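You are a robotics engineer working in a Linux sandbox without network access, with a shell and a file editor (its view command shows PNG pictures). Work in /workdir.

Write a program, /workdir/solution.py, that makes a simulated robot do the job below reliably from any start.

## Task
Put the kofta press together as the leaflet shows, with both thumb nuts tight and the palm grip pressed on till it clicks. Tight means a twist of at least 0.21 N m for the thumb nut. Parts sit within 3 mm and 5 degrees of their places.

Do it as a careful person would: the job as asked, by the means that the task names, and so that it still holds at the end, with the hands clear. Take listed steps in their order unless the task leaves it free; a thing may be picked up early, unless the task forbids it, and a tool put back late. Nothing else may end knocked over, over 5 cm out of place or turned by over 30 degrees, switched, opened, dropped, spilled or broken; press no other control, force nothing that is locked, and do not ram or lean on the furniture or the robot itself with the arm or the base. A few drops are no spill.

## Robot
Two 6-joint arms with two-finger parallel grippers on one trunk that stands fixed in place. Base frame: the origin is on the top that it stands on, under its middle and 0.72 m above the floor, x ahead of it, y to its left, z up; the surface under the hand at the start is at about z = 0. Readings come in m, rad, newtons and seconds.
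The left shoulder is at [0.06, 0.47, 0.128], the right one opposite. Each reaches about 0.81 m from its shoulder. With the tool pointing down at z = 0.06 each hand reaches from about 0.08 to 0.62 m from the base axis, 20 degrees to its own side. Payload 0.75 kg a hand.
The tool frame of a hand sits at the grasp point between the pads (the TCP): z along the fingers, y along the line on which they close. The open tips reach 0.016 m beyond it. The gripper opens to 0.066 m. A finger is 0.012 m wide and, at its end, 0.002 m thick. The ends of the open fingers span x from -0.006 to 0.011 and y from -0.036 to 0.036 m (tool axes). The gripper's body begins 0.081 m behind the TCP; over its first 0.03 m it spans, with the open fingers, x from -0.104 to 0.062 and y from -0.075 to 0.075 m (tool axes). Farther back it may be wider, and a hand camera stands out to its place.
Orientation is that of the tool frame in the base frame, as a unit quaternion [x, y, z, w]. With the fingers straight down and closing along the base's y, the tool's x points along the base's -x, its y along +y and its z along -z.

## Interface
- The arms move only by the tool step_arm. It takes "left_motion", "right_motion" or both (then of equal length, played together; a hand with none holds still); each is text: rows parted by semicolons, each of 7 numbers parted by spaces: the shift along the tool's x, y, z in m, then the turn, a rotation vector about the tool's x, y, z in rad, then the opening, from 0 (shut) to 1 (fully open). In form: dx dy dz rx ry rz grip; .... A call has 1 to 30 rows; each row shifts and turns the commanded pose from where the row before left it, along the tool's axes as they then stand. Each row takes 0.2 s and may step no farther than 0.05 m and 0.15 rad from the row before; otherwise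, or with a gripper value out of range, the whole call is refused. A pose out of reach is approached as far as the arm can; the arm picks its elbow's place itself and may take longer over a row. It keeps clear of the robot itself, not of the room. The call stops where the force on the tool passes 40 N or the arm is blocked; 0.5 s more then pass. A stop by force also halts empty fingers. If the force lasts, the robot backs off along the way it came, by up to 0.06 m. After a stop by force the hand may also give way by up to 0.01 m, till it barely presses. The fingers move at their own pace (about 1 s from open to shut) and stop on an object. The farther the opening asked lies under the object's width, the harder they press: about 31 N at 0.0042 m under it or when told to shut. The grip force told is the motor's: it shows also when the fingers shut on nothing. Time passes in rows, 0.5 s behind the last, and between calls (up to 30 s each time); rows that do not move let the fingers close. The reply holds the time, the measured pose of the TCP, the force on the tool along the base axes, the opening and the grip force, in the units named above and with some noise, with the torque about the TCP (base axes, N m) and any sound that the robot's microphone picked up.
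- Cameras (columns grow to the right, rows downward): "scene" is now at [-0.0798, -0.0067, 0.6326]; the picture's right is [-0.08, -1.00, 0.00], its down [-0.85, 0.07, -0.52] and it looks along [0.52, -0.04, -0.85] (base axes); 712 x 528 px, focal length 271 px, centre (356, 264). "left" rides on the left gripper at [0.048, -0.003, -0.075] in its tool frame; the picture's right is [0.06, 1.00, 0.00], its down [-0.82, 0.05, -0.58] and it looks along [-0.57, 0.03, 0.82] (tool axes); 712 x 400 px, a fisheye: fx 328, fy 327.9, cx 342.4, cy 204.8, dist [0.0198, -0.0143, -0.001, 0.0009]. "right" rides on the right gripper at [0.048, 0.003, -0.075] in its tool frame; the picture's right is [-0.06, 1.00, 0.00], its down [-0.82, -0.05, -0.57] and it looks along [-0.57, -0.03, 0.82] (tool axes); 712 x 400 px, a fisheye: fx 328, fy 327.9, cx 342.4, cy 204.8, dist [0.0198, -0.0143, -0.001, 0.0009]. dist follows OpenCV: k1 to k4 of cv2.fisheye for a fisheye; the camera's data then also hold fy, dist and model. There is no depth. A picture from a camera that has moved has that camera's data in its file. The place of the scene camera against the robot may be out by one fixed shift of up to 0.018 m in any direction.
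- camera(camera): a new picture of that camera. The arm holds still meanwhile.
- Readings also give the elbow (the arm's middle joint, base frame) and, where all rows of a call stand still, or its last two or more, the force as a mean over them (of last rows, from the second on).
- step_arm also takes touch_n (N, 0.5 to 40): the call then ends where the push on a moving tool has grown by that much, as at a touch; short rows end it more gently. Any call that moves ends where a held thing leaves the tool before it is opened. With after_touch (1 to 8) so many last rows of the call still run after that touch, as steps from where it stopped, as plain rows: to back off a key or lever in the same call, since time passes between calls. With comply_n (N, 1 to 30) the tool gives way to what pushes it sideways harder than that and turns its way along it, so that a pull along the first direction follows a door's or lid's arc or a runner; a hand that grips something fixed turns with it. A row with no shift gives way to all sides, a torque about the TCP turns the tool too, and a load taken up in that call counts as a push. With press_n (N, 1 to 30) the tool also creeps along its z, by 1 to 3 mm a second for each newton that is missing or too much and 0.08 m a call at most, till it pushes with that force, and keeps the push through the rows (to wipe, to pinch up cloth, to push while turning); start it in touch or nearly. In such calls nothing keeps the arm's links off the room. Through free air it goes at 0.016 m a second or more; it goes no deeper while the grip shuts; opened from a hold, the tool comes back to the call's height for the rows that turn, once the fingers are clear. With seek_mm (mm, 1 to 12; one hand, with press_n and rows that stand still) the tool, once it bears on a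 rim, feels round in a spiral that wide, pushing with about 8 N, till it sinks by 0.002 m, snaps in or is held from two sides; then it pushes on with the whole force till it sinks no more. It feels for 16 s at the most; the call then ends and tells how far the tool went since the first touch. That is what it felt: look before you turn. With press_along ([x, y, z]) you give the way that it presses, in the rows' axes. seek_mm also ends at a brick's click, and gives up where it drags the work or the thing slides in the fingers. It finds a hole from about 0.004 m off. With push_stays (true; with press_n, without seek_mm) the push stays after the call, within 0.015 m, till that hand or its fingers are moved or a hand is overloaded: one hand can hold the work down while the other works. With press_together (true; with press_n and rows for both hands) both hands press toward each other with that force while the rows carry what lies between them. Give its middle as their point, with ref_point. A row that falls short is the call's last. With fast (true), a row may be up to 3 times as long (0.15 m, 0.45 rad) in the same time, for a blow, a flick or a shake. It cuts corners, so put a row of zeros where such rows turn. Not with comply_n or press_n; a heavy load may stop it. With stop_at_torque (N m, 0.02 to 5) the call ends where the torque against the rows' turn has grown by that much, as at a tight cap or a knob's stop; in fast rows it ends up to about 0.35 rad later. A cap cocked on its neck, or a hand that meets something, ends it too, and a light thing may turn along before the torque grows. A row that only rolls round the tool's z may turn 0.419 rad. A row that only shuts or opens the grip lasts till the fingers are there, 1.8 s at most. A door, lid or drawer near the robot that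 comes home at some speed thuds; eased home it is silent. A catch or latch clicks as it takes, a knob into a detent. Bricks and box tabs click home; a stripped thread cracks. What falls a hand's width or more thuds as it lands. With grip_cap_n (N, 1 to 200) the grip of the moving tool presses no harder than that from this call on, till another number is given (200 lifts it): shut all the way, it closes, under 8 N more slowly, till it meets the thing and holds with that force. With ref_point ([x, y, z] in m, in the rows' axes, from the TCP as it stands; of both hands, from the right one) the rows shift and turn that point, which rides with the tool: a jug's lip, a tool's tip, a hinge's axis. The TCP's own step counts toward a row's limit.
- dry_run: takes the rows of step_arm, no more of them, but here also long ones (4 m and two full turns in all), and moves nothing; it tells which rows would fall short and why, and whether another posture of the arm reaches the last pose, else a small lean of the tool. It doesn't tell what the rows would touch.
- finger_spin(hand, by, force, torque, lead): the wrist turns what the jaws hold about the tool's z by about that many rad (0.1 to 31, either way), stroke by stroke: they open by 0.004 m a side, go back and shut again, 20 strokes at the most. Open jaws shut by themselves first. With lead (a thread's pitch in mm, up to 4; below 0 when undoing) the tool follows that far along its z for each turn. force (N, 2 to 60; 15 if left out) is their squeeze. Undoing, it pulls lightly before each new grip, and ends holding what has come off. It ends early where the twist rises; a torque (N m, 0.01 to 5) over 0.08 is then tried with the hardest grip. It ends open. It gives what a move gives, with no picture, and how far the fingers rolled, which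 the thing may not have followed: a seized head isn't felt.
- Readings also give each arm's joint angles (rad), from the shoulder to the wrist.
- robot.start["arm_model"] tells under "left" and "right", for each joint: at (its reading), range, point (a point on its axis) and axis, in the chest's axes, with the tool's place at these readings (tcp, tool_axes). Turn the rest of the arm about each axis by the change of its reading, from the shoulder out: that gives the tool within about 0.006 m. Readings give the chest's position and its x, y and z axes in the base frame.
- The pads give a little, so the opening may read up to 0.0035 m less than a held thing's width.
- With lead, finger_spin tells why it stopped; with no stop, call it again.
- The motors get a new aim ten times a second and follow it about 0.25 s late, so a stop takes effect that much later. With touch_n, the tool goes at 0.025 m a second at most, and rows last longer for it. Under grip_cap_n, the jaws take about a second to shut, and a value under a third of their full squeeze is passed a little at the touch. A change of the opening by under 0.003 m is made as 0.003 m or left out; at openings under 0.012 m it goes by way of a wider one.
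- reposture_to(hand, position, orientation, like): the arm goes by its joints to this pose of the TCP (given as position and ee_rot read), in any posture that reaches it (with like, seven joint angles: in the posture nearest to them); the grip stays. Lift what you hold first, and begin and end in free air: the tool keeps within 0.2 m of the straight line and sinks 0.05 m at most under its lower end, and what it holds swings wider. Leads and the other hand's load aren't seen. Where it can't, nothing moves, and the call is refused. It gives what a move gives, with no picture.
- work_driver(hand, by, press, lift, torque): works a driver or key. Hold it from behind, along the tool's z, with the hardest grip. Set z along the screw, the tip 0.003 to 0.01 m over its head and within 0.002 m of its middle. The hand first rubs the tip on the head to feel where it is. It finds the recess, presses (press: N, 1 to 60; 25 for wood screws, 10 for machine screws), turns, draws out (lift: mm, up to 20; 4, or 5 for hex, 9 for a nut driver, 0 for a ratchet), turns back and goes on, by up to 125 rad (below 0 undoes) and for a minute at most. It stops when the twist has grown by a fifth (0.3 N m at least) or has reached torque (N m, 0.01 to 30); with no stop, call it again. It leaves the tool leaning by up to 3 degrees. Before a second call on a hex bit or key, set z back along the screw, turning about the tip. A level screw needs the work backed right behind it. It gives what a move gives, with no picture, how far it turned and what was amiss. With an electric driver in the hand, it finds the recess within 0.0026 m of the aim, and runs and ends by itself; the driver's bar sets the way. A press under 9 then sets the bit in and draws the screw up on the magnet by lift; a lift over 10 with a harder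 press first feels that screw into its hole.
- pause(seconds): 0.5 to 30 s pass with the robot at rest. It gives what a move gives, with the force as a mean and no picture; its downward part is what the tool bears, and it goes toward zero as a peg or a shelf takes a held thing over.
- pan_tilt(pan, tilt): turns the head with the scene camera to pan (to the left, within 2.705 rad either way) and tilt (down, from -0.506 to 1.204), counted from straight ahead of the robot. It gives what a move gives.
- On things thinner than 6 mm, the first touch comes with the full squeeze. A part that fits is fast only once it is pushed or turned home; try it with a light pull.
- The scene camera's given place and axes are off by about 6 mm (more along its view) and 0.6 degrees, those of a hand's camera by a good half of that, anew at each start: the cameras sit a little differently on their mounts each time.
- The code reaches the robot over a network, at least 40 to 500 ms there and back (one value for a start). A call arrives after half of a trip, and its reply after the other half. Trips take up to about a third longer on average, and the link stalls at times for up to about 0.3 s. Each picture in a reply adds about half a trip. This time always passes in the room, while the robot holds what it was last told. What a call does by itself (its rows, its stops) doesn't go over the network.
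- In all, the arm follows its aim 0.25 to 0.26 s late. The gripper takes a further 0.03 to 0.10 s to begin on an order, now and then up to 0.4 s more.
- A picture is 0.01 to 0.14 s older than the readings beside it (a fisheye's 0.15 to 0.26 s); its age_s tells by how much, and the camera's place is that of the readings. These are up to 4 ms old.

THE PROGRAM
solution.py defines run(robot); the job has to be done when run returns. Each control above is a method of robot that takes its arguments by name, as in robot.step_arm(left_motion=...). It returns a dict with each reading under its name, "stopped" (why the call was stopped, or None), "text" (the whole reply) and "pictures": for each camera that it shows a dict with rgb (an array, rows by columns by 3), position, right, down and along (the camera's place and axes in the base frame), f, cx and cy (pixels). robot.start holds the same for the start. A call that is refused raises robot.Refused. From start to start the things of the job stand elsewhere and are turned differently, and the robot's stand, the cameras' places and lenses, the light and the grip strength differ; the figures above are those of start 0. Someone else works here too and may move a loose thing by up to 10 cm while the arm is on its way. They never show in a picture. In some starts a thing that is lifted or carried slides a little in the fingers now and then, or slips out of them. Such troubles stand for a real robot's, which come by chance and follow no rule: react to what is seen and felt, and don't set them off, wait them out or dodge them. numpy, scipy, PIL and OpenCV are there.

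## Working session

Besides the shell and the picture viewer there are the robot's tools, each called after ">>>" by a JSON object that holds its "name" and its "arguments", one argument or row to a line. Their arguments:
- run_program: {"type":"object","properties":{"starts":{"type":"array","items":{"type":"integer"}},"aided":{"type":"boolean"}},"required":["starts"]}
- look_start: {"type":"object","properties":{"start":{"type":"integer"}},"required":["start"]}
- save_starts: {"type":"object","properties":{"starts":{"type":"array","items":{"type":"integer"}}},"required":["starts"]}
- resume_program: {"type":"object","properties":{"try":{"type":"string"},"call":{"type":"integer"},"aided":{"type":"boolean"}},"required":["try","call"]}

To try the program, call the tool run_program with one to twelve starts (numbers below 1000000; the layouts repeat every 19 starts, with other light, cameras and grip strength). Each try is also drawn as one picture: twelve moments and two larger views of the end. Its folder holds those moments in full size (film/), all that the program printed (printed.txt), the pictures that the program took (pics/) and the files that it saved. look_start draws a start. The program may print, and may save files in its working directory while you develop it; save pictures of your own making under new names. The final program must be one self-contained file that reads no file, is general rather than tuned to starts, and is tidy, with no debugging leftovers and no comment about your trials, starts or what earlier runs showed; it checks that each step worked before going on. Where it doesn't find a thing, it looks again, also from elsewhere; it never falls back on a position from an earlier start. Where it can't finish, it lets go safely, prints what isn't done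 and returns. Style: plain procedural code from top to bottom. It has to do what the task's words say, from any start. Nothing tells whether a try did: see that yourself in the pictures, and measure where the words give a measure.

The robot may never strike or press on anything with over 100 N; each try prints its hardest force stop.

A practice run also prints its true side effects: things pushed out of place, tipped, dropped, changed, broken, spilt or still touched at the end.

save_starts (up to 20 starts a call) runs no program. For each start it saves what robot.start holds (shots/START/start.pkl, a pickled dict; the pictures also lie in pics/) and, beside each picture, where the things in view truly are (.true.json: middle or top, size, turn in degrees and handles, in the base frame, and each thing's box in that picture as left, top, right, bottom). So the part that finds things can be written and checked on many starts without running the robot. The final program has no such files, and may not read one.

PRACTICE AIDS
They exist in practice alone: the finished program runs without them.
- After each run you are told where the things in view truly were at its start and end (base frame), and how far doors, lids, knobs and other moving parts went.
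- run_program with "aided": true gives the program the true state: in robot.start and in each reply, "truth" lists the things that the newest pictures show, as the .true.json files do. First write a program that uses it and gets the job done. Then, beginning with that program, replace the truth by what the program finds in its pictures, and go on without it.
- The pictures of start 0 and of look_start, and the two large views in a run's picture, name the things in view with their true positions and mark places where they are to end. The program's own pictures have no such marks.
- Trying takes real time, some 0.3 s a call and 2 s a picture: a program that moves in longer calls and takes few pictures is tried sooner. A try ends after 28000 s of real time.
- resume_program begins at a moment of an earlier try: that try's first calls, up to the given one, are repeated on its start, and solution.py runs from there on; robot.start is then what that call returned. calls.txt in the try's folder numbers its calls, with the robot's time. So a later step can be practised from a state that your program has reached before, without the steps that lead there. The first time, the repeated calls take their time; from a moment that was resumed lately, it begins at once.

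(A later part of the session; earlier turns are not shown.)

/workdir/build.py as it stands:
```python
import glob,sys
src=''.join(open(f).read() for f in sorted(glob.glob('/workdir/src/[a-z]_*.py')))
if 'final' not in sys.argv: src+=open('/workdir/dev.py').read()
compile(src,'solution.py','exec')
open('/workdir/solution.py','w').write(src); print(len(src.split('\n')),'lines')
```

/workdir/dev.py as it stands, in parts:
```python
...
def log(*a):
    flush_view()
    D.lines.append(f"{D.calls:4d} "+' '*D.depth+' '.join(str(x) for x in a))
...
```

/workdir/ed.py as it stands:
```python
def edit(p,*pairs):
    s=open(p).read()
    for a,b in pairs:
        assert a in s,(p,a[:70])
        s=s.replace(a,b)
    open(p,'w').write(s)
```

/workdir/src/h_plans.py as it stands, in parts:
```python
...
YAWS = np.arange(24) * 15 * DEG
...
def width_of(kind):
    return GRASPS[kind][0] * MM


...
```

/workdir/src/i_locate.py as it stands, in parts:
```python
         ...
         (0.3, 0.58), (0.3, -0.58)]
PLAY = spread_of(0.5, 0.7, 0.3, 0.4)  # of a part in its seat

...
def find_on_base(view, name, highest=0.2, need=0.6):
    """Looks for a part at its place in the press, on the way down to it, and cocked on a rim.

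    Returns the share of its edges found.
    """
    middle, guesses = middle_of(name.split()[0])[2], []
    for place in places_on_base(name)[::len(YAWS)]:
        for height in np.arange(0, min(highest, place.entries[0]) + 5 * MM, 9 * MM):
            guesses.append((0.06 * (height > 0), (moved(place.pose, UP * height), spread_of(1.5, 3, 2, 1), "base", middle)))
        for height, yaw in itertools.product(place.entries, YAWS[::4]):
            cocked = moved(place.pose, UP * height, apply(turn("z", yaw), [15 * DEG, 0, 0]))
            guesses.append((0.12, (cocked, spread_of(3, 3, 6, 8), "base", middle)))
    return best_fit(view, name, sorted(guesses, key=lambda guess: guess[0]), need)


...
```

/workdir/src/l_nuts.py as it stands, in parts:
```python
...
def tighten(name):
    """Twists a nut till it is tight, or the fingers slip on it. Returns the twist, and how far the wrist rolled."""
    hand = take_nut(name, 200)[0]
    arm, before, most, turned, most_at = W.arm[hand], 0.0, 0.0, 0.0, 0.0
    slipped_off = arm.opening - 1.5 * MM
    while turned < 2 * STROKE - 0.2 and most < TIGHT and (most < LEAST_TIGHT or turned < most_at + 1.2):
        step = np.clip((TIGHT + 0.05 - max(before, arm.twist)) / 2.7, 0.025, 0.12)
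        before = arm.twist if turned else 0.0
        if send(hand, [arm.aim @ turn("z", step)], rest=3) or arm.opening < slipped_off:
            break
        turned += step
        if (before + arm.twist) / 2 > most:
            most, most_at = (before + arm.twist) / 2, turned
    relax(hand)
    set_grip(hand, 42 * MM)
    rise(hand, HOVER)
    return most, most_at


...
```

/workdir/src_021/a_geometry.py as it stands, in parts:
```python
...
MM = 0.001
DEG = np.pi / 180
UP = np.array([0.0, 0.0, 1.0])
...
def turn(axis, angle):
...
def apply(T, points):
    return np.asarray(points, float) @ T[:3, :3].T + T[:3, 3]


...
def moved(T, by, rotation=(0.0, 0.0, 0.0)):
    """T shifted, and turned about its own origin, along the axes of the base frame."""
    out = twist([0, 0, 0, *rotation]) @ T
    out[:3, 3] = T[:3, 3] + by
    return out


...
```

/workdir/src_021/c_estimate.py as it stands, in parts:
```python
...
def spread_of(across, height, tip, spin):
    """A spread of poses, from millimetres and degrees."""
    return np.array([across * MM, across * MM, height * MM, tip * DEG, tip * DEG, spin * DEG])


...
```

```bash
cd /workdir; cat > /tmp/e6.py <<'EOF'
from ed import edit
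edit('src/i_locate.py',
 ('''        for height, yaw in itertools.product(place.entries, YAWS[::4]):
            cocked = moved(place.pose, UP * height, apply(turn("z", yaw), [15 * DEG, 0, 0]))
            guesses.append((0.12, (cocked, spread_of(3, 3, 6, 8), "base", middle)))
''','''        for height, cocked in itertools.product(place.entries, COCKED):
            guesses.append((0.1, (moved(place.pose, UP * height, cocked), spread_of(3, 4, 6, 8), "base", middle)))
'''),
 ('''PLAY = spread_of''','''COCKED = np.array([(15, 0, 0), (-15, 0, 0), (0, 15, 0), (0, -15, 0), (0, 0, 20), (0, 0, -20)]) * DEG
PLAY = spread_of'''))
EOF
python /tmp/e6.py; OMP_NUM_THREADS=1 python t21.py | head -6; python build.py
```

```text
021_start5 145 nut 2 0.84 0.91 [ 61.7   2.  188.4] lean 23 hd 0 0.8s
021_start5 146 nut 2 0.76 0.91 [ 61.8   1.9 188.4] lean 24 hd 0 0.3s
021_start12 105 yoke 0.78 0.82 [  0.3   2.4 179.7] lean 14 hd 3 11.7s
021_start12 106 yoke 0.74 0.79 [  0.9   2.4 182. ] lean 15 hd 3 8.8s
021_start9 111 yoke 0.77 0.00 [  0.   0. 168.] lean 0 hd 0 10.2s
021_start9 113 yoke 0.77 0.81 [ -0.1  -1.9 173.1] lean 2 hd -21 7.9s
2185 lines
```

>>> {"name": "run_program", "arguments": {
  "starts": [1,2,5,6,9,10,11,12,15,16,17,18],
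  "aided": true
}}

```text
start 1: the program ran to its end; ended at 2713 s after 1450 calls; force stops 0; side effects: none; picture: runs/022_start1/film.png
truly, at the start (base frame, m): press base middle [0.412, -0.152, 0.096], turned -174.0 degrees; drip cup middle [0.214, -0.02, 0.01], turned -141.0 degrees; leg sleeve middle [0.318, 0.143, 0.025], turned 138.0 degrees; leg sleeve middle [0.354, 0.084, 0.025], turned -133.0 degrees; ring cradle middle [0.376, 0.288, 0.02], turned -77.0 degrees; brass nozzle middle [0.203, 0.296, 0.035], turned -133.0 degrees; steel barrel middle [0.244, 0.084, 0.04], turned 171.0 degrees; piston middle [0.225, -0.281, 0.066], turned -179.0 degrees; barrel guide middle [0.441, -0.294, 0.009], turned -26.0 degrees; yoke bar middle [0.464, 0.308, 0.02], turned -77.0 degrees; thumb nut middle [0.225, -0.156, 0.007], turned 79.0 degrees; thumb nut middle [0.296, 0.023, 0.007], turned 87.0 degrees; palm grip middle [0.028, -0.24, 0.014], turned -34.0 degrees; wooden rest middle [0.415, 0.297, 0.008], turned -77.0 degrees; drying board middle [0.188, 0.288, 0.022], turned -120.0 degrees; leaflet middle [0.624, 0.28, 0.133], turned -89.0 degrees
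truly, at the end (base frame, m): press base middle [0.385, -0.167, 0.096], turned 176.0 degrees; drip cup middle [0.385, -0.166, 0.026], turned -175.0 degrees; leg sleeve middle [0.323, -0.162, 0.041], turned -22.0 degrees; leg sleeve middle [0.446, -0.171, 0.041], turned -153.0 degrees; ring cradle middle [0.384, -0.167, 0.07], turned 175.0 degrees; brass nozzle middle [0.384, -0.167, 0.068], turned 49.0 degrees; steel barrel middle [0.384, -0.167, 0.118], turned 126.0 degrees; piston middle [0.385, -0.166, 0.144], turned 176.0 degrees; barrel guide middle [0.384, -0.167, 0.159], turned -16.0 degrees; yoke bar middle [0.385, -0.166, 0.172], turned 176.0 degrees; thumb nut middle [0.323, -0.162, 0.183], turned 177.0 degrees; thumb nut middle [0.446, -0.171, 0.182], turned -165.0 degrees; palm grip middle [0.385, -0.166, 0.212], turned -134.0 degrees; drying board middle [0.188, 0.288, 0.022], turned -120.0 degrees
Trouble: the left arm was stopped: stopped in row 2 (left hand): the arm was blocked; the commanded pose is now the measured one
Trouble: the guide is not where it was
Trouble: the nuts don't get tight
Trouble: the nuts don't get tight
Trouble: the grip is not where it was
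Trouble: the right arm was stopped: stopped in row 2 (right hand): the held thing left the tool; the commanded pose is now the measured one
The press is assembled.
cpu 269

start 2: the program ran to its end; ended at 2754 s after 1625 calls; force stops 0; side effects: none; picture: runs/022_start2/film.png
truly, at the start (base frame, m): press base middle [0.286, -0.105, 0.096], turned 93.0 degrees; drip cup middle [0.449, 0.084, 0.01], turned 179.0 degrees; leg sleeve middle [0.055, 0.202, 0.025], turned -92.0 degrees; leg sleeve middle [0.414, -0.034, 0.025], turned -115.0 degrees; ring cradle middle [0.256, 0.248, 0.02], turned -71.0 degrees; brass nozzle middle [0.358, 0.077, 0.022], turned 81.0 degrees; steel barrel middle [0.167, -0.128, 0.04], turned -152.0 degrees; piston middle [0.498, -0.068, 0.066], turned 67.0 degrees; barrel guide middle [0.148, -0.343, 0.009], turned 7.0 degrees; yoke bar middle [0.341, 0.277, 0.02], turned -71.0 degrees; thumb nut middle [0.283, 0.088, 0.007], turned 68.0 degrees; thumb nut middle [0.336, -0.283, 0.007], turned -177.0 degrees; palm grip middle [0.153, -0.265, 0.014], turned -104.0 degrees; wooden rest middle [0.294, 0.261, 0.008], turned -71.0 degrees; leaflet middle [0.616, 0.245, 0.133], turned -88.0 degrees; drying board middle [0.108, 0.232, 0.022], turned -76.0 degrees
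truly, at the end (base frame, m): press base middle [0.278, -0.099, 0.096], turned 85.0 degrees; drip cup middle [0.278, -0.099, 0.026], turned -155.0 degrees; leg sleeve middle [0.284, -0.037, 0.041], turned 139.0 degrees; leg sleeve middle [0.273, -0.161, 0.041], turned -92.0 degrees; ring cradle middle [0.278, -0.099, 0.07], turned -95.0 degrees; brass nozzle middle [0.279, -0.099, 0.068], turned 62.0 degrees; steel barrel middle [0.278, -0.099, 0.118], turned -170.0 degrees; piston middle [0.278, -0.1, 0.144], turned 78.0 degrees; barrel guide middle [0.278, -0.1, 0.159], turned 34.0 degrees; yoke bar middle [0.278, -0.1, 0.172], turned 85.0 degrees; thumb nut middle [0.284, -0.038, 0.182], turned -144.0 degrees; thumb nut middle [0.273, -0.161, 0.183], turned -136.0 degrees; palm grip middle [0.153, -0.265, 0.014], turned -104.0 degrees
Trouble: the guide is not where it was
Trouble: the nuts don't get tight
Trouble: the nuts don't get tight
Trouble: the nuts don't get tight
Trouble: the nuts don't get tight
Trouble: the nuts don't get tight
Trouble: the nuts don't get tight
Not done: tightening the nuts, pressing on the palm grip
cpu 252

start 5: the program ran to its end; ended at 2734 s after 1651 calls; force stops 0; side effects: none; picture: runs/022_start5/film.png
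truly, at the start (base frame, m): press base middle [0.415, 0.064, 0.096], turned -90.0 degrees; drip cup middle [0.487, -0.112, 0.01], turned -152.0 degrees; leg sleeve middle [0.469, 0.473, 0.025], turned -41.0 degrees; leg sleeve middle [0.289, -0.007, 0.025], turned 71.0 degrees; ring cradle middle [0.438, 0.326, 0.02], turned -89.0 degrees; brass nozzle middle [0.25, 0.171, 0.022], turned -62.0 degrees; steel barrel middle [0.567, -0.011, 0.04], turned 34.0 degrees; piston middle [0.612, -0.225, 0.066], turned 63.0 degrees; barrel guide middle [0.415, -0.295, 0.009], turned -116.0 degrees; yoke bar middle [0.528, 0.327, 0.02], turned -89.0 degrees; thumb nut middle [0.259, 0.046, 0.007], turned 152.0 degrees; thumb nut middle [0.426, -0.208, 0.007], turned 101.0 degrees; palm grip middle [0.191, -0.262, 0.014], turned -67.0 degrees; wooden rest middle [0.478, 0.327, 0.008], turned -89.0 degrees; drying board middle [0.325, 0.39, 0.022], turned -90.0 degrees
truly, at the end (base frame, m): press base middle [0.365, 0.121, 0.096], turned -126.0 degrees; drip cup middle [0.365, 0.12, 0.026], turned -127.0 degrees; leg sleeve middle [0.401, 0.17, 0.041], turned -47.0 degrees; leg sleeve middle [0.328, 0.07, 0.041], turned 64.0 degrees; ring cradle middle [0.364, 0.12, 0.07], turned -126.0 degrees; brass nozzle middle [0.364, 0.121, 0.068], turned -68.0 degrees; steel barrel middle [0.364, 0.121, 0.118], turned -92.0 degrees; piston middle [0.365, 0.121, 0.144], turned 132.0 degrees; barrel guide middle [0.364, 0.121, 0.159], turned 164.0 degrees; yoke bar middle [0.364, 0.121, 0.172], turned -126.0 degrees; thumb nut middle [0.401, 0.171, 0.182], turned -66.0 degrees; thumb nut middle [0.328, 0.071, 0.184], turned -121.0 degrees; palm grip middle [0.191, -0.262, 0.014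], turned -67.0 degrees; drying board middle [0.325, 0.39, 0.022], turned -90.0 degrees
Trouble: the nuts don't get tight
Trouble: the nuts don't get tight
Trouble: the nuts don't get tight
Trouble: the nuts don't get tight
Trouble: the nuts don't get tight
Trouble: the nuts don't get tight
Not done: tightening the nuts, pressing on the palm grip
cpu 252

start 6: the program ran to its end; ended at 2230 s after 1302 calls; force stops 0; side effects: none; picture: runs/022_start6/film.png
truly, at the start (base frame, m): press base middle [0.545, 0.024, 0.096], turned 173.0 degrees; drip cup middle [0.242, -0.098, 0.01], turned 129.0 degrees; leg sleeve middle [0.362, 0.029, 0.025], turned 8.0 degrees; leg sleeve middle [0.595, 0.297, 0.025], turned -141.0 degrees; ring cradle middle [0.425, 0.292, 0.02], turned -88.0 degrees; brass nozzle middle [0.424, 0.448, 0.022], turned 4.0 degrees; steel barrel middle [0.263, 0.156, 0.04], turned 73.0 degrees; piston middle [0.431, -0.1, 0.066], turned -13.0 degrees; barrel guide middle [0.367, -0.249, 0.009], turned 162.0 degrees; yoke bar middle [0.515, 0.295, 0.02], turned -88.0 degrees; thumb nut middle [0.508, -0.248, 0.007], turned -78.0 degrees; thumb nut middle [0.44, -0.165, 0.007], turned -50.0 degrees; palm grip middle [0.304, 0.036, 0.014], turned -13.0 degrees; drying board middle [0.325, 0.34, 0.022], turned -90.0 degrees; wooden rest middle [0.465, 0.293, 0.008], turned -88.0 degrees; leaflet middle [0.727, 0.355, 0.133], turned -91.0 degrees
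truly, at the end (base frame, m): press base middle [0.336, 0.07, 0.096], turned -145.0 degrees; drip cup middle [0.336, 0.07, 0.026], turned -21.0 degrees; leg sleeve middle [0.285, 0.034, 0.041], turned -50.0 degrees; leg sleeve middle [0.387, 0.106, 0.041], turned -174.0 degrees; ring cradle middle [0.337, 0.07, 0.07], turned -145.0 degrees; brass nozzle middle [0.336, 0.07, 0.068], turned -109.0 degrees; steel barrel middle [0.336, 0.07, 0.118], turned 34.0 degrees; barrel guide middle [0.336, 0.07, 0.159], turned 4.0 degrees; yoke bar middle [0.336, 0.07, 0.172], turned 35.0 degrees; thumb nut middle [0.387, 0.106, 0.182], turned -157.0 degrees; thumb nut middle [0.286, 0.035, 0.184], turned -54.0 degrees; palm grip middle [0.336, 0.07, 0.212], turned 3.0 degrees; drying board middle [0.325, 0.34, 0.022], turned -90.0 degrees
Trouble: the nuts don't get tight
The press is assembled.
cpu 258

start 9: the program ran to its end; ended at 2652 s after 1616 calls; force stops 0; side effects: none; picture: runs/022_start9/film.png
truly, at the start (base frame, m): press base middle [0.332, -0.094, 0.096], turned 175.0 degrees; drip cup middle [0.3, 0.094, 0.01], turned -160.0 degrees; leg sleeve middle [0.488, 0.385, 0.025], turned 160.0 degrees; leg sleeve middle [0.472, 0.02, 0.025], turned -122.0 degrees; ring cradle middle [0.463, 0.243, 0.02], turned -102.0 degrees; brass nozzle middle [0.211, 0.42, 0.022], turned 29.0 degrees; steel barrel middle [0.311, -0.227, 0.04], turned 157.0 degrees; piston middle [0.121, -0.296, 0.066], turned -54.0 degrees; barrel guide middle [0.455, -0.222, 0.009], turned 88.0 degrees; yoke bar middle [0.551, 0.225, 0.02], turned -102.0 degrees; thumb nut middle [0.581, -0.098, 0.007], turned -172.0 degrees; thumb nut middle [0.427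, -0.334, 0.007], turned -123.0 degrees; palm grip middle [0.628, -0.197, 0.014], turned 167.0 degrees; drying board middle [0.24, 0.266, 0.022], turned -85.0 degrees; wooden rest middle [0.502, 0.235, 0.008], turned -102.0 degrees; leaflet middle [0.714, 0.234, 0.133], turned -94.0 degrees
truly, at the end (base frame, m): press base middle [0.333, -0.101, 0.096], turned 170.0 degrees; drip cup middle [0.333, -0.101, 0.026], turned -84.0 degrees; leg sleeve middle [0.273, -0.09, 0.041], turned 16.0 degrees; leg sleeve middle [0.394, -0.112, 0.041], turned -102.0 degrees; ring cradle middle [0.333, -0.101, 0.07], turned 170.0 degrees; brass nozzle middle [0.333, -0.1, 0.068], turned 124.0 degrees; steel barrel middle [0.333, -0.101, 0.118], turned 141.0 degrees; piston middle [0.333, -0.101, 0.144], turned 71.0 degrees; barrel guide middle [0.333, -0.101, 0.159], turned 106.0 degrees; yoke bar middle [0.333, -0.1, 0.172], turned 170.0 degrees; thumb nut middle [0.394, -0.112, 0.182], turned 23.0 degrees; thumb nut middle [0.272, -0.09, 0.183], turned 36.0 degrees; palm grip middle [0.628, -0.197, 0.014], turned 167.0 degrees; drying board middle [0.24, 0.266, 0.022], turned -85.0 degrees
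Trouble: the right arm was stopped on its way: stopped in row 9 (right hand): the held thing left the tool; the commanded pose is now the measured one
Trouble: the nuts don't get tight
Trouble: the nuts don't get tight
Trouble: the nuts don't get tight
Trouble: the nuts don't get tight
Trouble: the nuts don't get tight
Trouble: the nuts don't get tight
Not done: tightening the nuts, pressing on the palm grip
cpu 260

start 10: the program ran to its end; ended at 3004 s after 1812 calls; force stops 0; side effects: none; picture: runs/022_start10/film.png
truly, at the start (base frame, m): press base middle [0.361, -0.095, 0.096], turned 52.0 degrees; drip cup middle [0.326, -0.512, 0.01], turned -161.0 degrees; leg sleeve middle [0.485, 0.296, 0.025], turned -110.0 degrees; leg sleeve middle [0.597, -0.034, 0.025], turned 169.0 degrees; ring cradle middle [0.351, 0.156, 0.02], turned -97.0 degrees; brass nozzle middle [0.123, 0.045, 0.022], turned -41.0 degrees; steel barrel middle [0.58, -0.126, 0.04], turned 65.0 degrees; piston middle [0.618, -0.211, 0.066], turned -121.0 degrees; barrel guide middle [0.526, -0.542, 0.009], turned 60.0 degrees; yoke bar middle [0.44, 0.145, 0.02], turned -97.0 degrees; thumb nut middle [0.536, -0.243, 0.007], turned 19.0 degrees; thumb nut middle [0.227, -0.357, 0.007], turned -134.0 degrees; palm grip middle [0.546, 0.096, 0.014], turned 108.0 degrees; wooden rest middle [0.391, 0.151, 0.008], turned -97.0 degrees; drying board middle [0.2, 0.17, 0.022], turned -88.0 degrees; leaflet middle [0.726, 0.194, 0.133], turned -91.0 degrees
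truly, at the end (base frame, m): press base middle [0.309, -0.143, 0.096], turned 46.0 degrees; drip cup middle [0.309, -0.142, 0.026], turned -135.0 degrees; leg sleeve middle [0.352, -0.098, 0.041], turned 84.0 degrees; leg sleeve middle [0.266, -0.187, 0.041], turned -51.0 degrees; ring cradle middle [0.309, -0.142, 0.07], turned -134.0 degrees; brass nozzle middle [0.308, -0.143, 0.068], turned -56.0 degrees; steel barrel middle [0.309, -0.142, 0.118], turned 96.0 degrees; piston middle [0.309, -0.142, 0.144], turned -106.0 degrees; barrel guide middle [0.309, -0.143, 0.159], turned 104.0 degrees; yoke bar middle [0.309, -0.143, 0.172], turned -134.0 degrees; thumb nut middle [0.352, -0.098, 0.182], turned -108.0 degrees; thumb nut middle [0.266, -0.188, 0.183], turned -105.0 degrees; palm grip middle [0.546, 0.096, 0.014], turned 108.0 degrees
Trouble: the left arm was stopped: stopped in row 2 (left hand): the arm was blocked; the commanded pose is now the measured one
Trouble: the base is not where it was
Trouble: the base is not where it was
Trouble: the right arm was stopped on its way: stopped in row 10 (right hand): the held thing left the tool; the commanded pose is now the measured one
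Trouble: the right arm was stopped: stopped in row 6 (right hand): the held thing left the tool; the commanded pose is now the measured one
Trouble: the nuts don't get tight
Trouble: the nuts don't get tight
Trouble: the nuts don't get tight
Trouble: the nuts don't get tight
Trouble: the nuts don't get tight
Trouble: the nuts don't get tight
Not done: tightening the nuts, pressing on the palm grip
cpu 301

start 11: the program ran to its end; ended at 1756 s after 927 calls; force stops 0; side effects: none; picture: runs/022_start11/film.png
truly, at the start (base frame, m): press base middle [0.265, -0.013, 0.096], turned 64.0 degrees; drip cup middle [0.49, -0.293, 0.01], turned 5.0 degrees; leg sleeve middle [0.09, 0.099, 0.025], turned -169.0 degrees; leg sleeve middle [0.4, 0.048, 0.025], turned -3.0 degrees; ring cradle middle [0.263, 0.267, 0.02], turned -92.0 degrees; brass nozzle middle [0.068, 0.2, 0.022], turned -147.0 degrees; steel barrel middle [0.24, -0.337, 0.04], turned 25.0 degrees; piston middle [0.023, -0.298, 0.066], turned -118.0 degrees; barrel guide middle [0.286, -0.528, 0.009], turned 82.0 degrees; yoke bar middle [0.352, 0.263, 0.02], turned -92.0 degrees; thumb nut middle [0.422, -0.205, 0.007], turned 22.0 degrees; thumb nut middle [0.431, -0.104, 0.007], turned -152.0 degrees; palm grip middle [0.209, -0.222, 0.014], turned 109.0 degrees; wooden rest middle [0.302, 0.265, 0.008], turned -92.0 degrees; leaflet middle [0.57, 0.284, 0.133], turned -87.0 degrees; drying board middle [0.131, 0.229, 0.022], turned -91.0 degrees
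truly, at the end (base frame, m): press base middle [0.225, -0.002, 0.096], turned 39.0 degrees; drip cup middle [0.225, -0.002, 0.026], turned -151.0 degrees; leg sleeve middle [0.176, -0.04, 0.041], turned 168.0 degrees; leg sleeve middle [0.273, 0.036, 0.041], turned 0.0 degrees; ring cradle middle [0.225, -0.002, 0.07], turned -142.0 degrees; brass nozzle middle [0.225, -0.001, 0.068], turned -153.0 degrees; steel barrel middle [0.225, -0.002, 0.118], turned -176.0 degrees; barrel guide middle [0.225, -0.002, 0.159], turned -44.0 degrees; yoke bar middle [0.224, -0.002, 0.172], turned 38.0 degrees; thumb nut middle [0.177, -0.041, 0.183], turned 120.0 degrees; thumb nut middle [0.273, 0.037, 0.182], turned 108.0 degrees; palm grip middle [0.225, -0.003, 0.212], turned -43.0 degrees; wooden rest middle [0.302, 0.265, 0.008], turned -92.0 degrees
The press is assembled.
cpu 155

start 12: the program ran to its end; ended at 1769 s after 984 calls; force stops 0; side effects: none; picture: runs/022_start12/film.png
truly, at the start (base frame, m): press base middle [0.298, 0.121, 0.096], turned 102.0 degrees; drip cup middle [0.671, 0.031, 0.01], turned 133.0 degrees; leg sleeve middle [0.254, 0.395, 0.025], turned 93.0 degrees; leg sleeve middle [0.417, 0.279, 0.009], turned 85.0 degrees; ring cradle middle [0.447, 0.394, 0.02], turned -85.0 degrees; brass nozzle middle [0.283, 0.52, 0.022], turned -148.0 degrees; steel barrel middle [0.371, -0.079, 0.04], turned 69.0 degrees; piston middle [0.275, -0.223, 0.066], turned -101.0 degrees; barrel guide middle [0.417, -0.23, 0.009], turned -51.0 degrees; yoke bar middle [0.537, 0.401, 0.02], turned -85.0 degrees; thumb nut middle [0.531, 0.079, 0.007], turned 98.0 degrees; thumb nut middle [0.463, -0.008, 0.007], turned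 -43.0 degrees; palm grip middle [0.512, -0.125, 0.014], turned -3.0 degrees; drying board middle [0.336, 0.384, 0.022], turned -90.0 degrees; wooden rest middle [0.487, 0.397, 0.008], turned -85.0 degrees; leaflet middle [0.698, 0.485, 0.133], turned -94.0 degrees
truly, at the end (base frame, m): press base middle [0.298, 0.121, 0.096], turned 102.0 degrees; drip cup middle [0.297, 0.122, 0.026], turned -170.0 degrees; leg sleeve middle [0.286, 0.182, 0.041], turned 136.0 degrees; leg sleeve middle [0.31, 0.061, 0.041], turned 139.0 degrees; ring cradle middle [0.298, 0.122, 0.07], turned -78.0 degrees; brass nozzle middle [0.298, 0.121, 0.068], turned 144.0 degrees; steel barrel middle [0.298, 0.121, 0.118], turned 65.0 degrees; piston middle [0.298, 0.121, 0.144], turned 32.0 degrees; barrel guide middle [0.298, 0.121, 0.159], turned -114.0 degrees; yoke bar middle [0.298, 0.121, 0.172], turned -79.0 degrees; thumb nut middle [0.31, 0.061, 0.182], turned -167.0 degrees; thumb nut middle [0.285, 0.182, 0.183], turned 84.0 degrees; palm grip middle [0.298, 0.12, 0.212], turned -37.0 degrees; drying board middle [0.336, 0.384, 0.022], turned -90.0 degrees; wooden rest middle [0.487, 0.397, 0.008], turned -86.0 degrees
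The press is assembled.
cpu 162

start 15: the program ran to its end; ended at 1701 s after 968 calls; force stops 0; side effects: none; picture: runs/022_start15/film.png
truly, at the start (base frame, m): press base middle [0.298, 0.022, 0.096], turned 74.0 degrees; drip cup middle [0.506, -0.14, 0.01], turned -5.0 degrees; leg sleeve middle [0.149, 0.153, 0.025], turned 2.0 degrees; leg sleeve middle [0.188, 0.007, 0.025], turned -1.0 degrees; ring cradle middle [0.339, 0.229, 0.02], turned -77.0 degrees; brass nozzle middle [0.125, 0.267, 0.022], turned 27.0 degrees; steel barrel middle [0.123, -0.005, 0.04], turned -72.0 degrees; piston middle [0.396, -0.392, 0.066], turned 71.0 degrees; barrel guide middle [0.229, -0.398, 0.009], turned -49.0 degrees; yoke bar middle [0.427, 0.249, 0.02], turned -77.0 degrees; thumb nut middle [0.087, -0.226, 0.007], turned 156.0 degrees; thumb nut middle [0.373, -0.133, 0.007], turned -169.0 degrees; palm grip middle [0.181, -0.168, 0.014], turned -39.0 degrees; wooden rest middle [0.378, 0.238, 0.008], turned -77.0 degrees; drying board middle [0.225, 0.29, 0.022], turned -90.0 degrees; leaflet middle [0.615, 0.334, 0.133], turned -84.0 degrees
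truly, at the end (base frame, m): press base middle [0.279, -0.016, 0.096], turned 78.0 degrees; drip cup middle [0.279, -0.016, 0.026], turned -91.0 degrees; leg sleeve middle [0.291, 0.045, 0.041], turned -14.0 degrees; leg sleeve middle [0.266, -0.076, 0.041], turned 49.0 degrees; ring cradle middle [0.278, -0.016, 0.07], turned -102.0 degrees; brass nozzle middle [0.278, -0.016, 0.068], turned -89.0 degrees; steel barrel middle [0.279, -0.016, 0.118], turned -99.0 degrees; piston middle [0.279, -0.016, 0.144], turned 120.0 degrees; barrel guide middle [0.279, -0.016, 0.159], turned -135.0 degrees; yoke bar middle [0.278, -0.015, 0.172], turned 78.0 degrees; thumb nut middle [0.267, -0.076, 0.184], turned 29.0 degrees; thumb nut middle [0.292, 0.045, 0.182], turned -103.0 degrees; palm grip middle [0.279, -0.016, 0.212], turned -51.0 degrees; drying board middle [0.225, 0.29, 0.022], turned -90.0 degrees
The press is assembled.
cpu 160

start 16: the program ran to its end; ended at 1901 s after 950 calls; force stops 0; side effects: none; picture: runs/022_start16/film.png
truly, at the start (base frame, m): press base middle [0.149, -0.126, 0.096], turned -167.0 degrees; drip cup middle [0.326, -0.166, 0.01], turned 7.0 degrees; leg sleeve middle [0.129, 0.101, 0.025], turned -50.0 degrees; leg sleeve middle [0.374, 0.033, 0.025], turned -32.0 degrees; ring cradle middle [0.281, 0.193, 0.02], turned -94.0 degrees; brass nozzle middle [0.263, 0.38, 0.022], turned -161.0 degrees; steel barrel middle [0.451, 0.044, 0.04], turned -171.0 degrees; piston middle [0.297, -0.069, 0.066], turned 48.0 degrees; barrel guide middle [0.053, -0.3, 0.009], turned 141.0 degrees; yoke bar middle [0.371, 0.186, 0.02], turned -94.0 degrees; thumb nut middle [0.223, -0.307, 0.007], turned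 54.0 degrees; thumb nut middle [0.37, -0.319, 0.007], turned 48.0 degrees; palm grip middle [0.362, -0.388, 0.014], turned -34.0 degrees; wooden rest middle [0.321, 0.19, 0.008], turned -94.0 degrees; drying board middle [0.175, 0.24, 0.022], turned -90.0 degrees; leaflet middle [0.561, 0.313, 0.133], turned -89.0 degrees
truly, at the end (base frame, m): press base middle [0.15, -0.125, 0.096], turned -168.0 degrees; drip cup middle [0.15, -0.125, 0.026], turned 20.0 degrees; leg sleeve middle [0.089, -0.139, 0.041], turned 70.0 degrees; leg sleeve middle [0.21, -0.112, 0.041], turned -73.0 degrees; ring cradle middle [0.149, -0.125, 0.07], turned -168.0 degrees; brass nozzle middle [0.149, -0.125, 0.068], turned 2.0 degrees; steel barrel middle [0.149, -0.125, 0.118], turned -52.0 degrees; barrel guide middle [0.149, -0.125, 0.159], turned 125.0 degrees; yoke bar middle [0.149, -0.125, 0.172], turned 12.0 degrees; thumb nut middle [0.089, -0.139, 0.184], turned 62.0 degrees; thumb nut middle [0.21, -0.112, 0.182], turned 141.0 degrees; palm grip middle [0.149, -0.125, 0.212], turned 22.0 degrees
The press is assembled.
cpu 181

start 17: the program ran to its end; ended at 1825 s after 999 calls; force stops 0; side effects: none; picture: runs/022_start17/film.png
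truly, at the start (base frame, m): press base middle [0.322, 0.093, 0.096], turned -2.0 degrees; drip cup middle [0.323, -0.436, 0.01], turned -9.0 degrees; leg sleeve middle [0.528, 0.079, 0.025], turned 69.0 degrees; leg sleeve middle [0.562, -0.007, 0.025], turned -170.0 degrees; ring cradle middle [0.417, 0.267, 0.02], turned -79.0 degrees; brass nozzle middle [0.199, 0.287, 0.022], turned -74.0 degrees; steel barrel middle [0.518, -0.206, 0.04], turned 161.0 degrees; piston middle [0.34, -0.265, 0.066], turned -3.0 degrees; barrel guide middle [0.494, -0.098, 0.009], turned -105.0 degrees; yoke bar middle [0.505, 0.285, 0.02], turned -79.0 degrees; thumb nut middle [0.368, -0.336, 0.007], turned 174.0 degrees; thumb nut middle [0.382, -0.02, 0.007], turned -19.0 degrees; palm grip middle [0.422, -0.42, 0.014], turned 13.0 degrees; wooden rest middle [0.456, 0.275, 0.008], turned -79.0 degrees; drying board middle [0.264, 0.308, 0.022], turned -88.0 degrees; leaflet middle [0.701, 0.22, 0.133], turned -88.0 degrees
truly, at the end (base frame, m): press base middle [0.322, 0.094, 0.096], turned -1.0 degrees; drip cup middle [0.323, 0.094, 0.026], turned -100.0 degrees; leg sleeve middle [0.261, 0.095, 0.041], turned 22.0 degrees; ring cradle middle [0.323, 0.094, 0.07], turned 179.0 degrees; brass nozzle middle [0.322, 0.094, 0.068], turned -59.0 degrees; steel barrel middle [0.323, 0.094, 0.118], turned -65.0 degrees; barrel guide middle [0.322, 0.094, 0.159], turned 15.0 degrees; yoke bar middle [0.322, 0.094, 0.172], turned -2.0 degrees; thumb nut middle [0.26, 0.095, 0.183], turned 104.0 degrees; thumb nut middle [0.384, 0.092, 0.182], turned 111.0 degrees; palm grip middle [0.322, 0.094, 0.212], turned -107.0 degrees; drying board middle [0.264, 0.308, 0.022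], turned -88.0 degrees
Trouble: the base is not where it was
The press is assembled.
cpu 188

start 18: the program ran to its end; ended at 3028 s after 1616 calls; force stops 0; side effects: none; picture: runs/022_start18/film.png
truly, at the start (base frame, m): press base middle [0.578, -0.051, 0.096], turned 2.0 degrees; drip cup middle [0.376, -0.133, 0.01], turned -3.0 degrees; leg sleeve middle [0.179, 0.253, 0.025], turned 173.0 degrees; leg sleeve middle [0.35, -0.041, 0.025], turned 114.0 degrees; ring cradle middle [0.402, 0.215, 0.02], turned -87.0 degrees; brass nozzle middle [0.181, 0.078, 0.022], turned 19.0 degrees; steel barrel middle [0.364, 0.051, 0.04], turned 45.0 degrees; piston middle [0.283, -0.053, 0.066], turned 163.0 degrees; barrel guide middle [0.294, -0.171, 0.009], turned 40.0 degrees; yoke bar middle [0.492, 0.219, 0.02], turned -87.0 degrees; thumb nut middle [0.206, -0.371, 0.007], turned 90.0 degrees; thumb nut middle [0.446, -0.295, 0.007], turned 128.0 degrees; palm grip middle [0.157, -0.2, 0.014], turned 109.0 degrees; wooden rest middle [0.442, 0.217, 0.008], turned -87.0 degrees; drying board middle [0.275, 0.24, 0.022], turned -90.0 degrees; leaflet middle [0.648, 0.275, 0.133], turned -94.0 degrees
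truly, at the end (base frame, m): press base middle [0.447, -0.277, 0.096], turned 57.0 degrees; drip cup middle [0.448, -0.277, 0.026], turned -34.0 degrees; leg sleeve middle [0.413, -0.328, 0.041], turned -138.0 degrees; leg sleeve middle [0.482, -0.225, 0.041], turned 43.0 degrees; ring cradle middle [0.447, -0.277, 0.07], turned -123.0 degrees; brass nozzle middle [0.446, -0.277, 0.068], turned -30.0 degrees; steel barrel middle [0.446, -0.277, 0.118], turned 12.0 degrees; piston middle [0.447, -0.277, 0.144], turned 130.0 degrees; barrel guide middle [0.447, -0.277, 0.159], turned 21.0 degrees; yoke bar middle [0.447, -0.277, 0.172], turned -124.0 degrees; thumb nut middle [0.413, -0.328, 0.184], turned -82.0 degrees; thumb nut middle [0.481, -0.225, 0.182], turned -126.0 degrees; palm grip middle [0.157, -0.2, 0.014], turned 109.0 degrees
Trouble: the nuts don't get tight
Trouble: the nuts don't get tight
Trouble: the nuts don't get tight
Trouble: the nuts don't get tight
Trouble: the nuts don't get tight
Trouble: the nuts don't get tight
Not done: tightening the nuts, pressing on the palm grip
cpu 314
```

```bash
cd /workdir; cat > tw.sh <<'EOF'
#!/bin/bash
# tw.sh RUN from count : twist/opening readings of the tightening strokes
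grep -E "TIGHTEN|tight |twist|grip 0 " runs/$1/log.txt | grep -v roll | sed -n '/TIGHTEN/,$p' | awk '{ if ($2=="twist") printf "%s/%s ", $3, $NF; else if ($2=="TIGHTEN") printf "\n%s %s%s: ", $1,$3,$4; else if ($2=="grip") printf "[%s] ", $5 }' | sed 's/0\././g; s/2\.\([0-9]\) /20.\1 /g' | tail -n +$((${2:-1}+1)) | head -${3:-10} | cut -c1-${4:-330}; echo
EOF
chmod +x tw.sh; for s in 2 5 9; do echo "== $s"; ./tw.sh 022_start$s 1 12; done
```

```text
== 2
742 nut2: [28.3] -.02/27.3 .05/26.9 .09/26.9 .16/26.9 .18/26.9 .16/26.9 .18/26.9 .23/26.9 .22/26.9 .2/26.9 .3/26.9 .3/26.9 .3/26.9 .32/26.9 .35/26.9 .28/26.9 .28/26.9 .32/26.9 .34/26.9 .34/26.9 .3/26.9 .31/26.9 .3/26.9 .32/27.3 .33/27.3 .34/27.3 .35/27.3 .33/27.3 .33/27.3 .31/27.6 .34/27.6 .36/27.6 .36/27.6 .35/27.6 .37/27.6 .36
796 nut: [28.3] .11/28.0 .13/28.0 .17/28.0 .17/28.0 .18/28.0 .2/28.0 .2/28.0 .23/28.0 .22/28.0 .21/28.0 .25/28.0 .21/28.0 .3/28.0 .26/28.0 .34/28.0 .3/28.0 .26/28.0 .29/28.0 .3/28.0 .32/28.3 .32/28.3 .32/28.3 .29/28.3 .32/28.3 .37/28.3 .3/28.3 .26/28.3 .3/28.3 .32/28.3 .28/28.7 .31/28.7 .35/28.7 .3/28.7 .27/28.7 .17/28.3 .18/27.
847 nut2: [29.0] .19/29.0 .09/28.7 -.01/27.6 .16/26.9 
864 nut: [28.3] -.01/27.3 .14/26.9 .26/26.9 .33/26.9 .34/26.9 .33/26.9 .41/26.9 .33/26.9 .32/26.9 .42/26.9 .39/26.9 
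887 nut2: [29.0] .02/29.0 -.16/28.0 -.1/26.9 
902 nut: [28.3] .26/28.7 .06/28.3 .06/28.0 .15/26.6 
918 nut2: [29.0] .02/29.0 -.15/28.0 -.13/26.9 
933 nut: [28.0] .34/28.3 .3/28.3 .34/28.3 .3/28.3 .3/28.3 .09/28.3 .06/28.0 .11/26.6 .23/26.2 
960 nut2: [29.0] .07/29.0 -.22/28.0 -.13/26.9 
977 nut: [26.9] .41/27.3 .35/27.3 .38/27.6 .43/27.6 
993 nut2: [29.0] .15/29.0 -.13/28.0 -.02/26.9 
1008 nut: [26.9] .32/26.9 .33/26.9 .4/26.9 .41/26.9 

== 5
757 nut2: [28.1] .2/28.1 .21/28.1 .22/28.1 .22/28.1 .28/28.1 .31/28.1 .33/28.1 .31/28.3 .34/28.3 .32/28.3 .32/28.3 .3/28.3 .34/28.3 .34/28.3 .34/28.3 .37/28.3 .37/28.3 .36/28.3 .36/28.3 .39/28.3 .39/28.3 
791 nut: [28.8] .03/27.8 .05/27.1 
805 nut2: [26.9] .34/26.9 .43/26.9 .43/26.9 
820 nut: [28.8] -.04/28.1 .06/27.1 
834 nut2: [27.1] .3/26.9 .35/26.9 .35/26.9 .41/26.9 .38/26.9 
851 nut: [28.8] .05/28.8 .08/28.6 -.06/27.1 
866 nut2: [27.6] .09/26.9 .15/26.9 .15/26.9 .24/26.9 .41/26.9 .44/26.9 
884 nut: [29.0] .12/28.8 .04/27.6 .08/26.9 
905 nut2: [28.8] .2/29.0 -.12/28.3 .0/27.6 .13/26.9 
922 nut: [28.8] .18/28.8 .16/28.8 -.03/27.6 .04/26.9 
938 nut2: [28.8] .24/29.0 .01/28.3 .02/27.6 .07/26.9 
954 nut: [28.8] .18/28.8 .2/28.8 .12/28.8 -.03/27.6 .09/26.9 

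== 9
771 nut2: [28.1] .13/28.1 .19/28.1 .24/28.1 .27/28.1 .28/28.1 .3/28.1 .27/28.5 .27/28.5 .28/28.5 .28/28.5 .13/28.1 -.08/27.4 .07/26.6 .17/26.2 
798 nut: [28.1] .14/28.1 .1/28.1 .13/28.1 .1/28.1 .12/28.1 .15/28.1 .16/28.1 .18/28.1 .17/28.1 .2/28.1 .18/28.1 .17/28.1 .18/28.1 .21/28.1 .2/28.1 .22/28.1 .24/28.1 .26/28.1 .25/28.1 .25/27.7 .28/27.7 .24/27.7 .24/27.7 .22/27.7 .27/27.7 .3/27.7 .27/27.7 .29/27.7 .28/27.7 .3/27.7 .32/27.7 .27/27.7 .31/27.7 .32/28.1 .34/28.1 .34/2
863 nut2: [28.9] -.02/28.9 -.19/27.7 -.02/27.0 
879 nut: [27.7] .34/28.1 .3/28.1 .36/28.1 .35/28.1 .36/28.1 .34/28.1 .32/28.1 .35/28.1 .32/28.1 .33/28.1 .32/28.5 .22/27.7 .0/21.7 
904 nut2: [28.9] -.18/28.5 -.21/27.4 -.02/27.0 
919 nut: [27.4] .17/27.0 .38/27.0 .41/27.0 
934 nut2: [28.9] -.2/28.5 -.23/27.4 -.06/27.0 
949 nut: [27.4] .11/27.0 .37/27.0 .42/27.0 
970 nut2: [28.9] -.09/28.9 -.2/27.4 -.02/27.0 
986 nut: [27.7] .04/27.0 .31/27.0 .39/27.0 .45/27.0 
1002 nut2: [28.9] -.1/28.9 -.27/27.4 -.03/27.0 
1017 nut: [27.7] .04/27.0 .25/27.0 .38/27.0 .41/27.0 
```

```bash
cd /workdir; python - <<'EOF'
from ed import edit
edit('src/l_nuts.py',
 ('    slipped_off = arm.opening - 1.5 * MM\n',''),
 ('or arm.opening < slipped_off:','or arm.opening < width_of("nut") - 4.5 * MM:'))
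EOF
for s in 1 2 9 10 17; do echo "== $s"; grep -n "TROUBLE" runs/022_start$s/log.txt | grep -v "get tight" | awk '!seen[$2]++' | cut -c1-130; done; cat lw.sh
```

```text
== 1
94:  86   TROUBLE the left arm was stopped: stopped in row 2 (left hand): the arm was blocked; the commanded pose is now the measu
554: 528   TROUBLE the guide is not where it was
1353:1287    TROUBLE the grip is not where it was
== 2
490: 462   TROUBLE the guide is not where it was
== 9
613: 572   TROUBLE the right arm was stopped on its way: stopped in row 9 (right hand): the held thing left the tool; the commande
== 10
104: 100   TROUBLE the left arm was stopped: stopped in row 2 (left hand): the arm was blocked; the commanded pose is now the meas
214: 207   TROUBLE the base is not where it was
572: 545   TROUBLE the base is not where it was
665: 629   TROUBLE the right arm was stopped on its way: stopped in row 10 (right hand): the held thing left the tool; the command
864: 811   TROUBLE the right arm was stopped: stopped in row 6 (right hand): the held thing left the tool; the commanded pose is n
== 17
126: 114   TROUBLE the base is not where it was
#!/bin/bash
# lw.sh run from to [grep-v] : log lines by call number, short
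f=/workdir/runs/$1/log.txt
awk -v a=$2 -v b=$3 '$1+0>=a && $1+0<=b' $f | grep -Ev "${4:-XXXX}" | sed 's/  */ /g; s/\[ /[/g; s/ \]/]/g; s/ t0\/0//g; s/ trim \[[^]]*\]//; s/steer //; s/miss //; s/-0\. /0 /g; s/\. / /g; s/\.\]/]/g; s/; base:\([0-9.]*\) e[^;]*;/; base:\1/' | cut -c1-${5:-150}
```

```bash
cd /workdir; ./lw.sh 022_start1 62 100 | cut -c1-170; echo; ./lw.sh 022_start10 84 108 | cut -c1-170
```

```text
 62 pic 24 left base:0.80 e[-6 -2 0];
 63 z=58.6 [-0.6 -0.4 0.5 -0.1 0.3 -0.1] F [-5 8 1]
 64 z=52.8 [1.4 0.3 0.2 0 0 0.4] F [-6 8 0]
 65 z=50.5 [1.2 0.9 -0.3 -0.1 0 0.5] F [-7 8 1]
 66 grip 0 -> 5.5 33.0N
 67 z=51.2 [-13.6 -6.6 -0.1 0.3 0.6 -1.1] F [12 -14 -2]
 68 z=51.1 [-18.8 -9.3 -0.3 0.6 1 -1.5] F [11 -12 -3]
 69 z=51.0 [-23.5 -13.1 -0.1 -0.1 0.8 -1.8] F [5 0 -4]
 70 z=51.0 [-28.6 -16.4 0.1 0 0.9 -2.3] F [5 2 5]
 71 z=51.1 [-33.7 -19.6 0.1 -0.4 0.8 -2.4] F [0 7 -2]
 72 z=51.2 [-38.9 -22.6 0.2 -0.6 0.9 -3] F [6 3 4]
 73 z=51.3 [-44.1 -25.6 0.2 -0.7 0.9 -3.5] F [10 -2 2]
 74 z=51.3 [-49.3 -28.7 0.2 -0.6 0.9 -4] F [10 -1 0]
 75 z=51.3 [-54.5 -31.7 0.3 -0.7 0.9 -4.3] F [8 2 0]
 76 z=51.4 [-59.7 -34 0.1 -0.7 0.9 -4.7] F [5 8 2]
 77 z=51.3 [-65.3 -36.8 0.2 -0.5 0.9 -5.4] F [7 6 2]
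 78 z=51.3 [-70.5 -39.4 0.1 -0.6 1.2 -5.7] F [8 7 1]
 79 z=51.3 [-74.2 -41.5 0 -0.9 1.2 -5.9] F [8 6 2]
 80 z=51.2 [-80.4 -44.5 -0.1 -1 1.4 -6.7] F [8 10 2]
 81 z=51.1 [-81.2 -44.4 -0.2 -1.1 1.4 -6.5] F [3 17 3]
 82 z=51.0 [-83.8 -45.8 0 -1.2 1.4 -6.7] F [1 18 3]
 83 z=51.1 [-83.8 -45.7 0.1 -0.8 1.6 -6.5] F [7 13 3]
 84 >> step_arm ['stopped in row 2 (left hand): the arm was blocked; the commanded pose is now the measured one']
 86 grip 40 -> 40.0 0.0N
 86 TROUBLE the left arm was stopped: stopped in row 2 (left hand): the arm was blocked; the commanded pose is now the measured one
 86 TROUBLE the left arm was stopped: stopped in row 2 (left hand): the arm was blocked; the commanded pose is now the measured one
 86 RECOVER 
 88 z=91.9 [-0.4 -0.8 6.2 -0.2 0 -0.1] F [2 -1 -3]
 89 REVIEW_TABLE 
 91 travel left [270 560 340] tilt 10 [7 -4.8 6.7]
 92 pic 25 scene base:0.84 e[-6 -4 0];
 92 ASSEMBLE cup
 92 TOW 0.062 3 left []
 92 DRAG left
 94 travel left [446.9 -131.2 70.6] tilt 55 [4.1 2.7 -1]
 95 pic 26 left base:0.84 e[-6 -3 0];
 96 z=64.9 [1.4 -0.3 1.3 0 -0.2 0] F [-4 7 1]
 97 z=60.8 [0.7 0.5 0 -0.1 0 0.1] F [-5 8 1]
 98 pic 27 left base:0.79 e[-6 -3 0];
 99 z=58.6 [0.2 0.9 -0.6 0 0 0.1] F [-5 7 1]
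 100 z=52.8 [0.8 -0.4 -0.3 -0.1 0 -0] F [-5 8 0]

 84 z=51.4 [-35.8 -15.1 0.1 -0.6 0.6 -3.5] F [4 9 2]
 85 z=51.4 [-42.1 -16.9 0.1 -0.7 0.5 -3.9] F [5 8 -1]
 86 z=51.4 [-48.2 -18.7 0 -0.5 0.8 -4.5] F [7 4 -2]
 87 z=51.4 [-54 -20.3 0 -0.8 1 -4.7] F [8 7 0]
 88 z=51.4 [-60.1 -22.2 -0.1 -0.8 1.2 -5.2] F [6 10 1]
 89 z=51.3 [-66.1 -23.8 -0.2 -0.9 1.1 -5.7] F [10 6 -2]
 90 z=51.2 [-72.2 -25.7 -0.4 -0.8 1.1 -6.5] F [8 10 0]
 91 z=51.1 [-78.2 -27.4 -0.6 -0.8 1.3 -7] F [9 10 2]
 92 z=50.9 [-81 -27.7 -0.6 -0.9 1.6 -7] F [12 8 4]
 93 z=50.9 [-84 -30.3 -0.6 -1.5 1.6 -7.6] F [8 21 6]
 94 z=50.8 [-82.2 -28.8 0.2 -1.3 1.7 -7.3] F [7 19 6]
 95 z=51.2 [-84.2 -29.7 0.4 -1.3 1.2 -7.4] F [8 21 5]
 96 z=51.5 [-84.9 -29.7 0.8 -1.3 1.3 -7.4] F [8 19 6]
 97 z=51.8 [-83.3 -28.3 1.5 -1.3 1.2 -7.3] F [8 18 4]
 98 >> step_arm ['stopped in row 2 (left hand): the arm was blocked; the commanded pose is now the measured one']
 100 grip 40 -> 39.7 0.0N
 100 TROUBLE the left arm was stopped: stopped in row 2 (left hand): the arm was blocked; the commanded pose is now the measured one
 100 TROUBLE the left arm was stopped: stopped in row 2 (left hand): the arm was blocked; the commanded pose is now the measured one
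 100 RECOVER 
 102 z=88.7 [2.2 1.9 6.5 -0.3 -0.6 0.7] F [1 0 -4]
 103 REVIEW_TABLE 
 106 travel left [270 560 340] tilt 10 [-0.2 -3.3 5.7]
 107 pic 28 scene base:0.82 e[-1 -3 0];
 107 ASSEMBLE cup
 107 TOW -0.062 4 left []
 107 DRAG left
```

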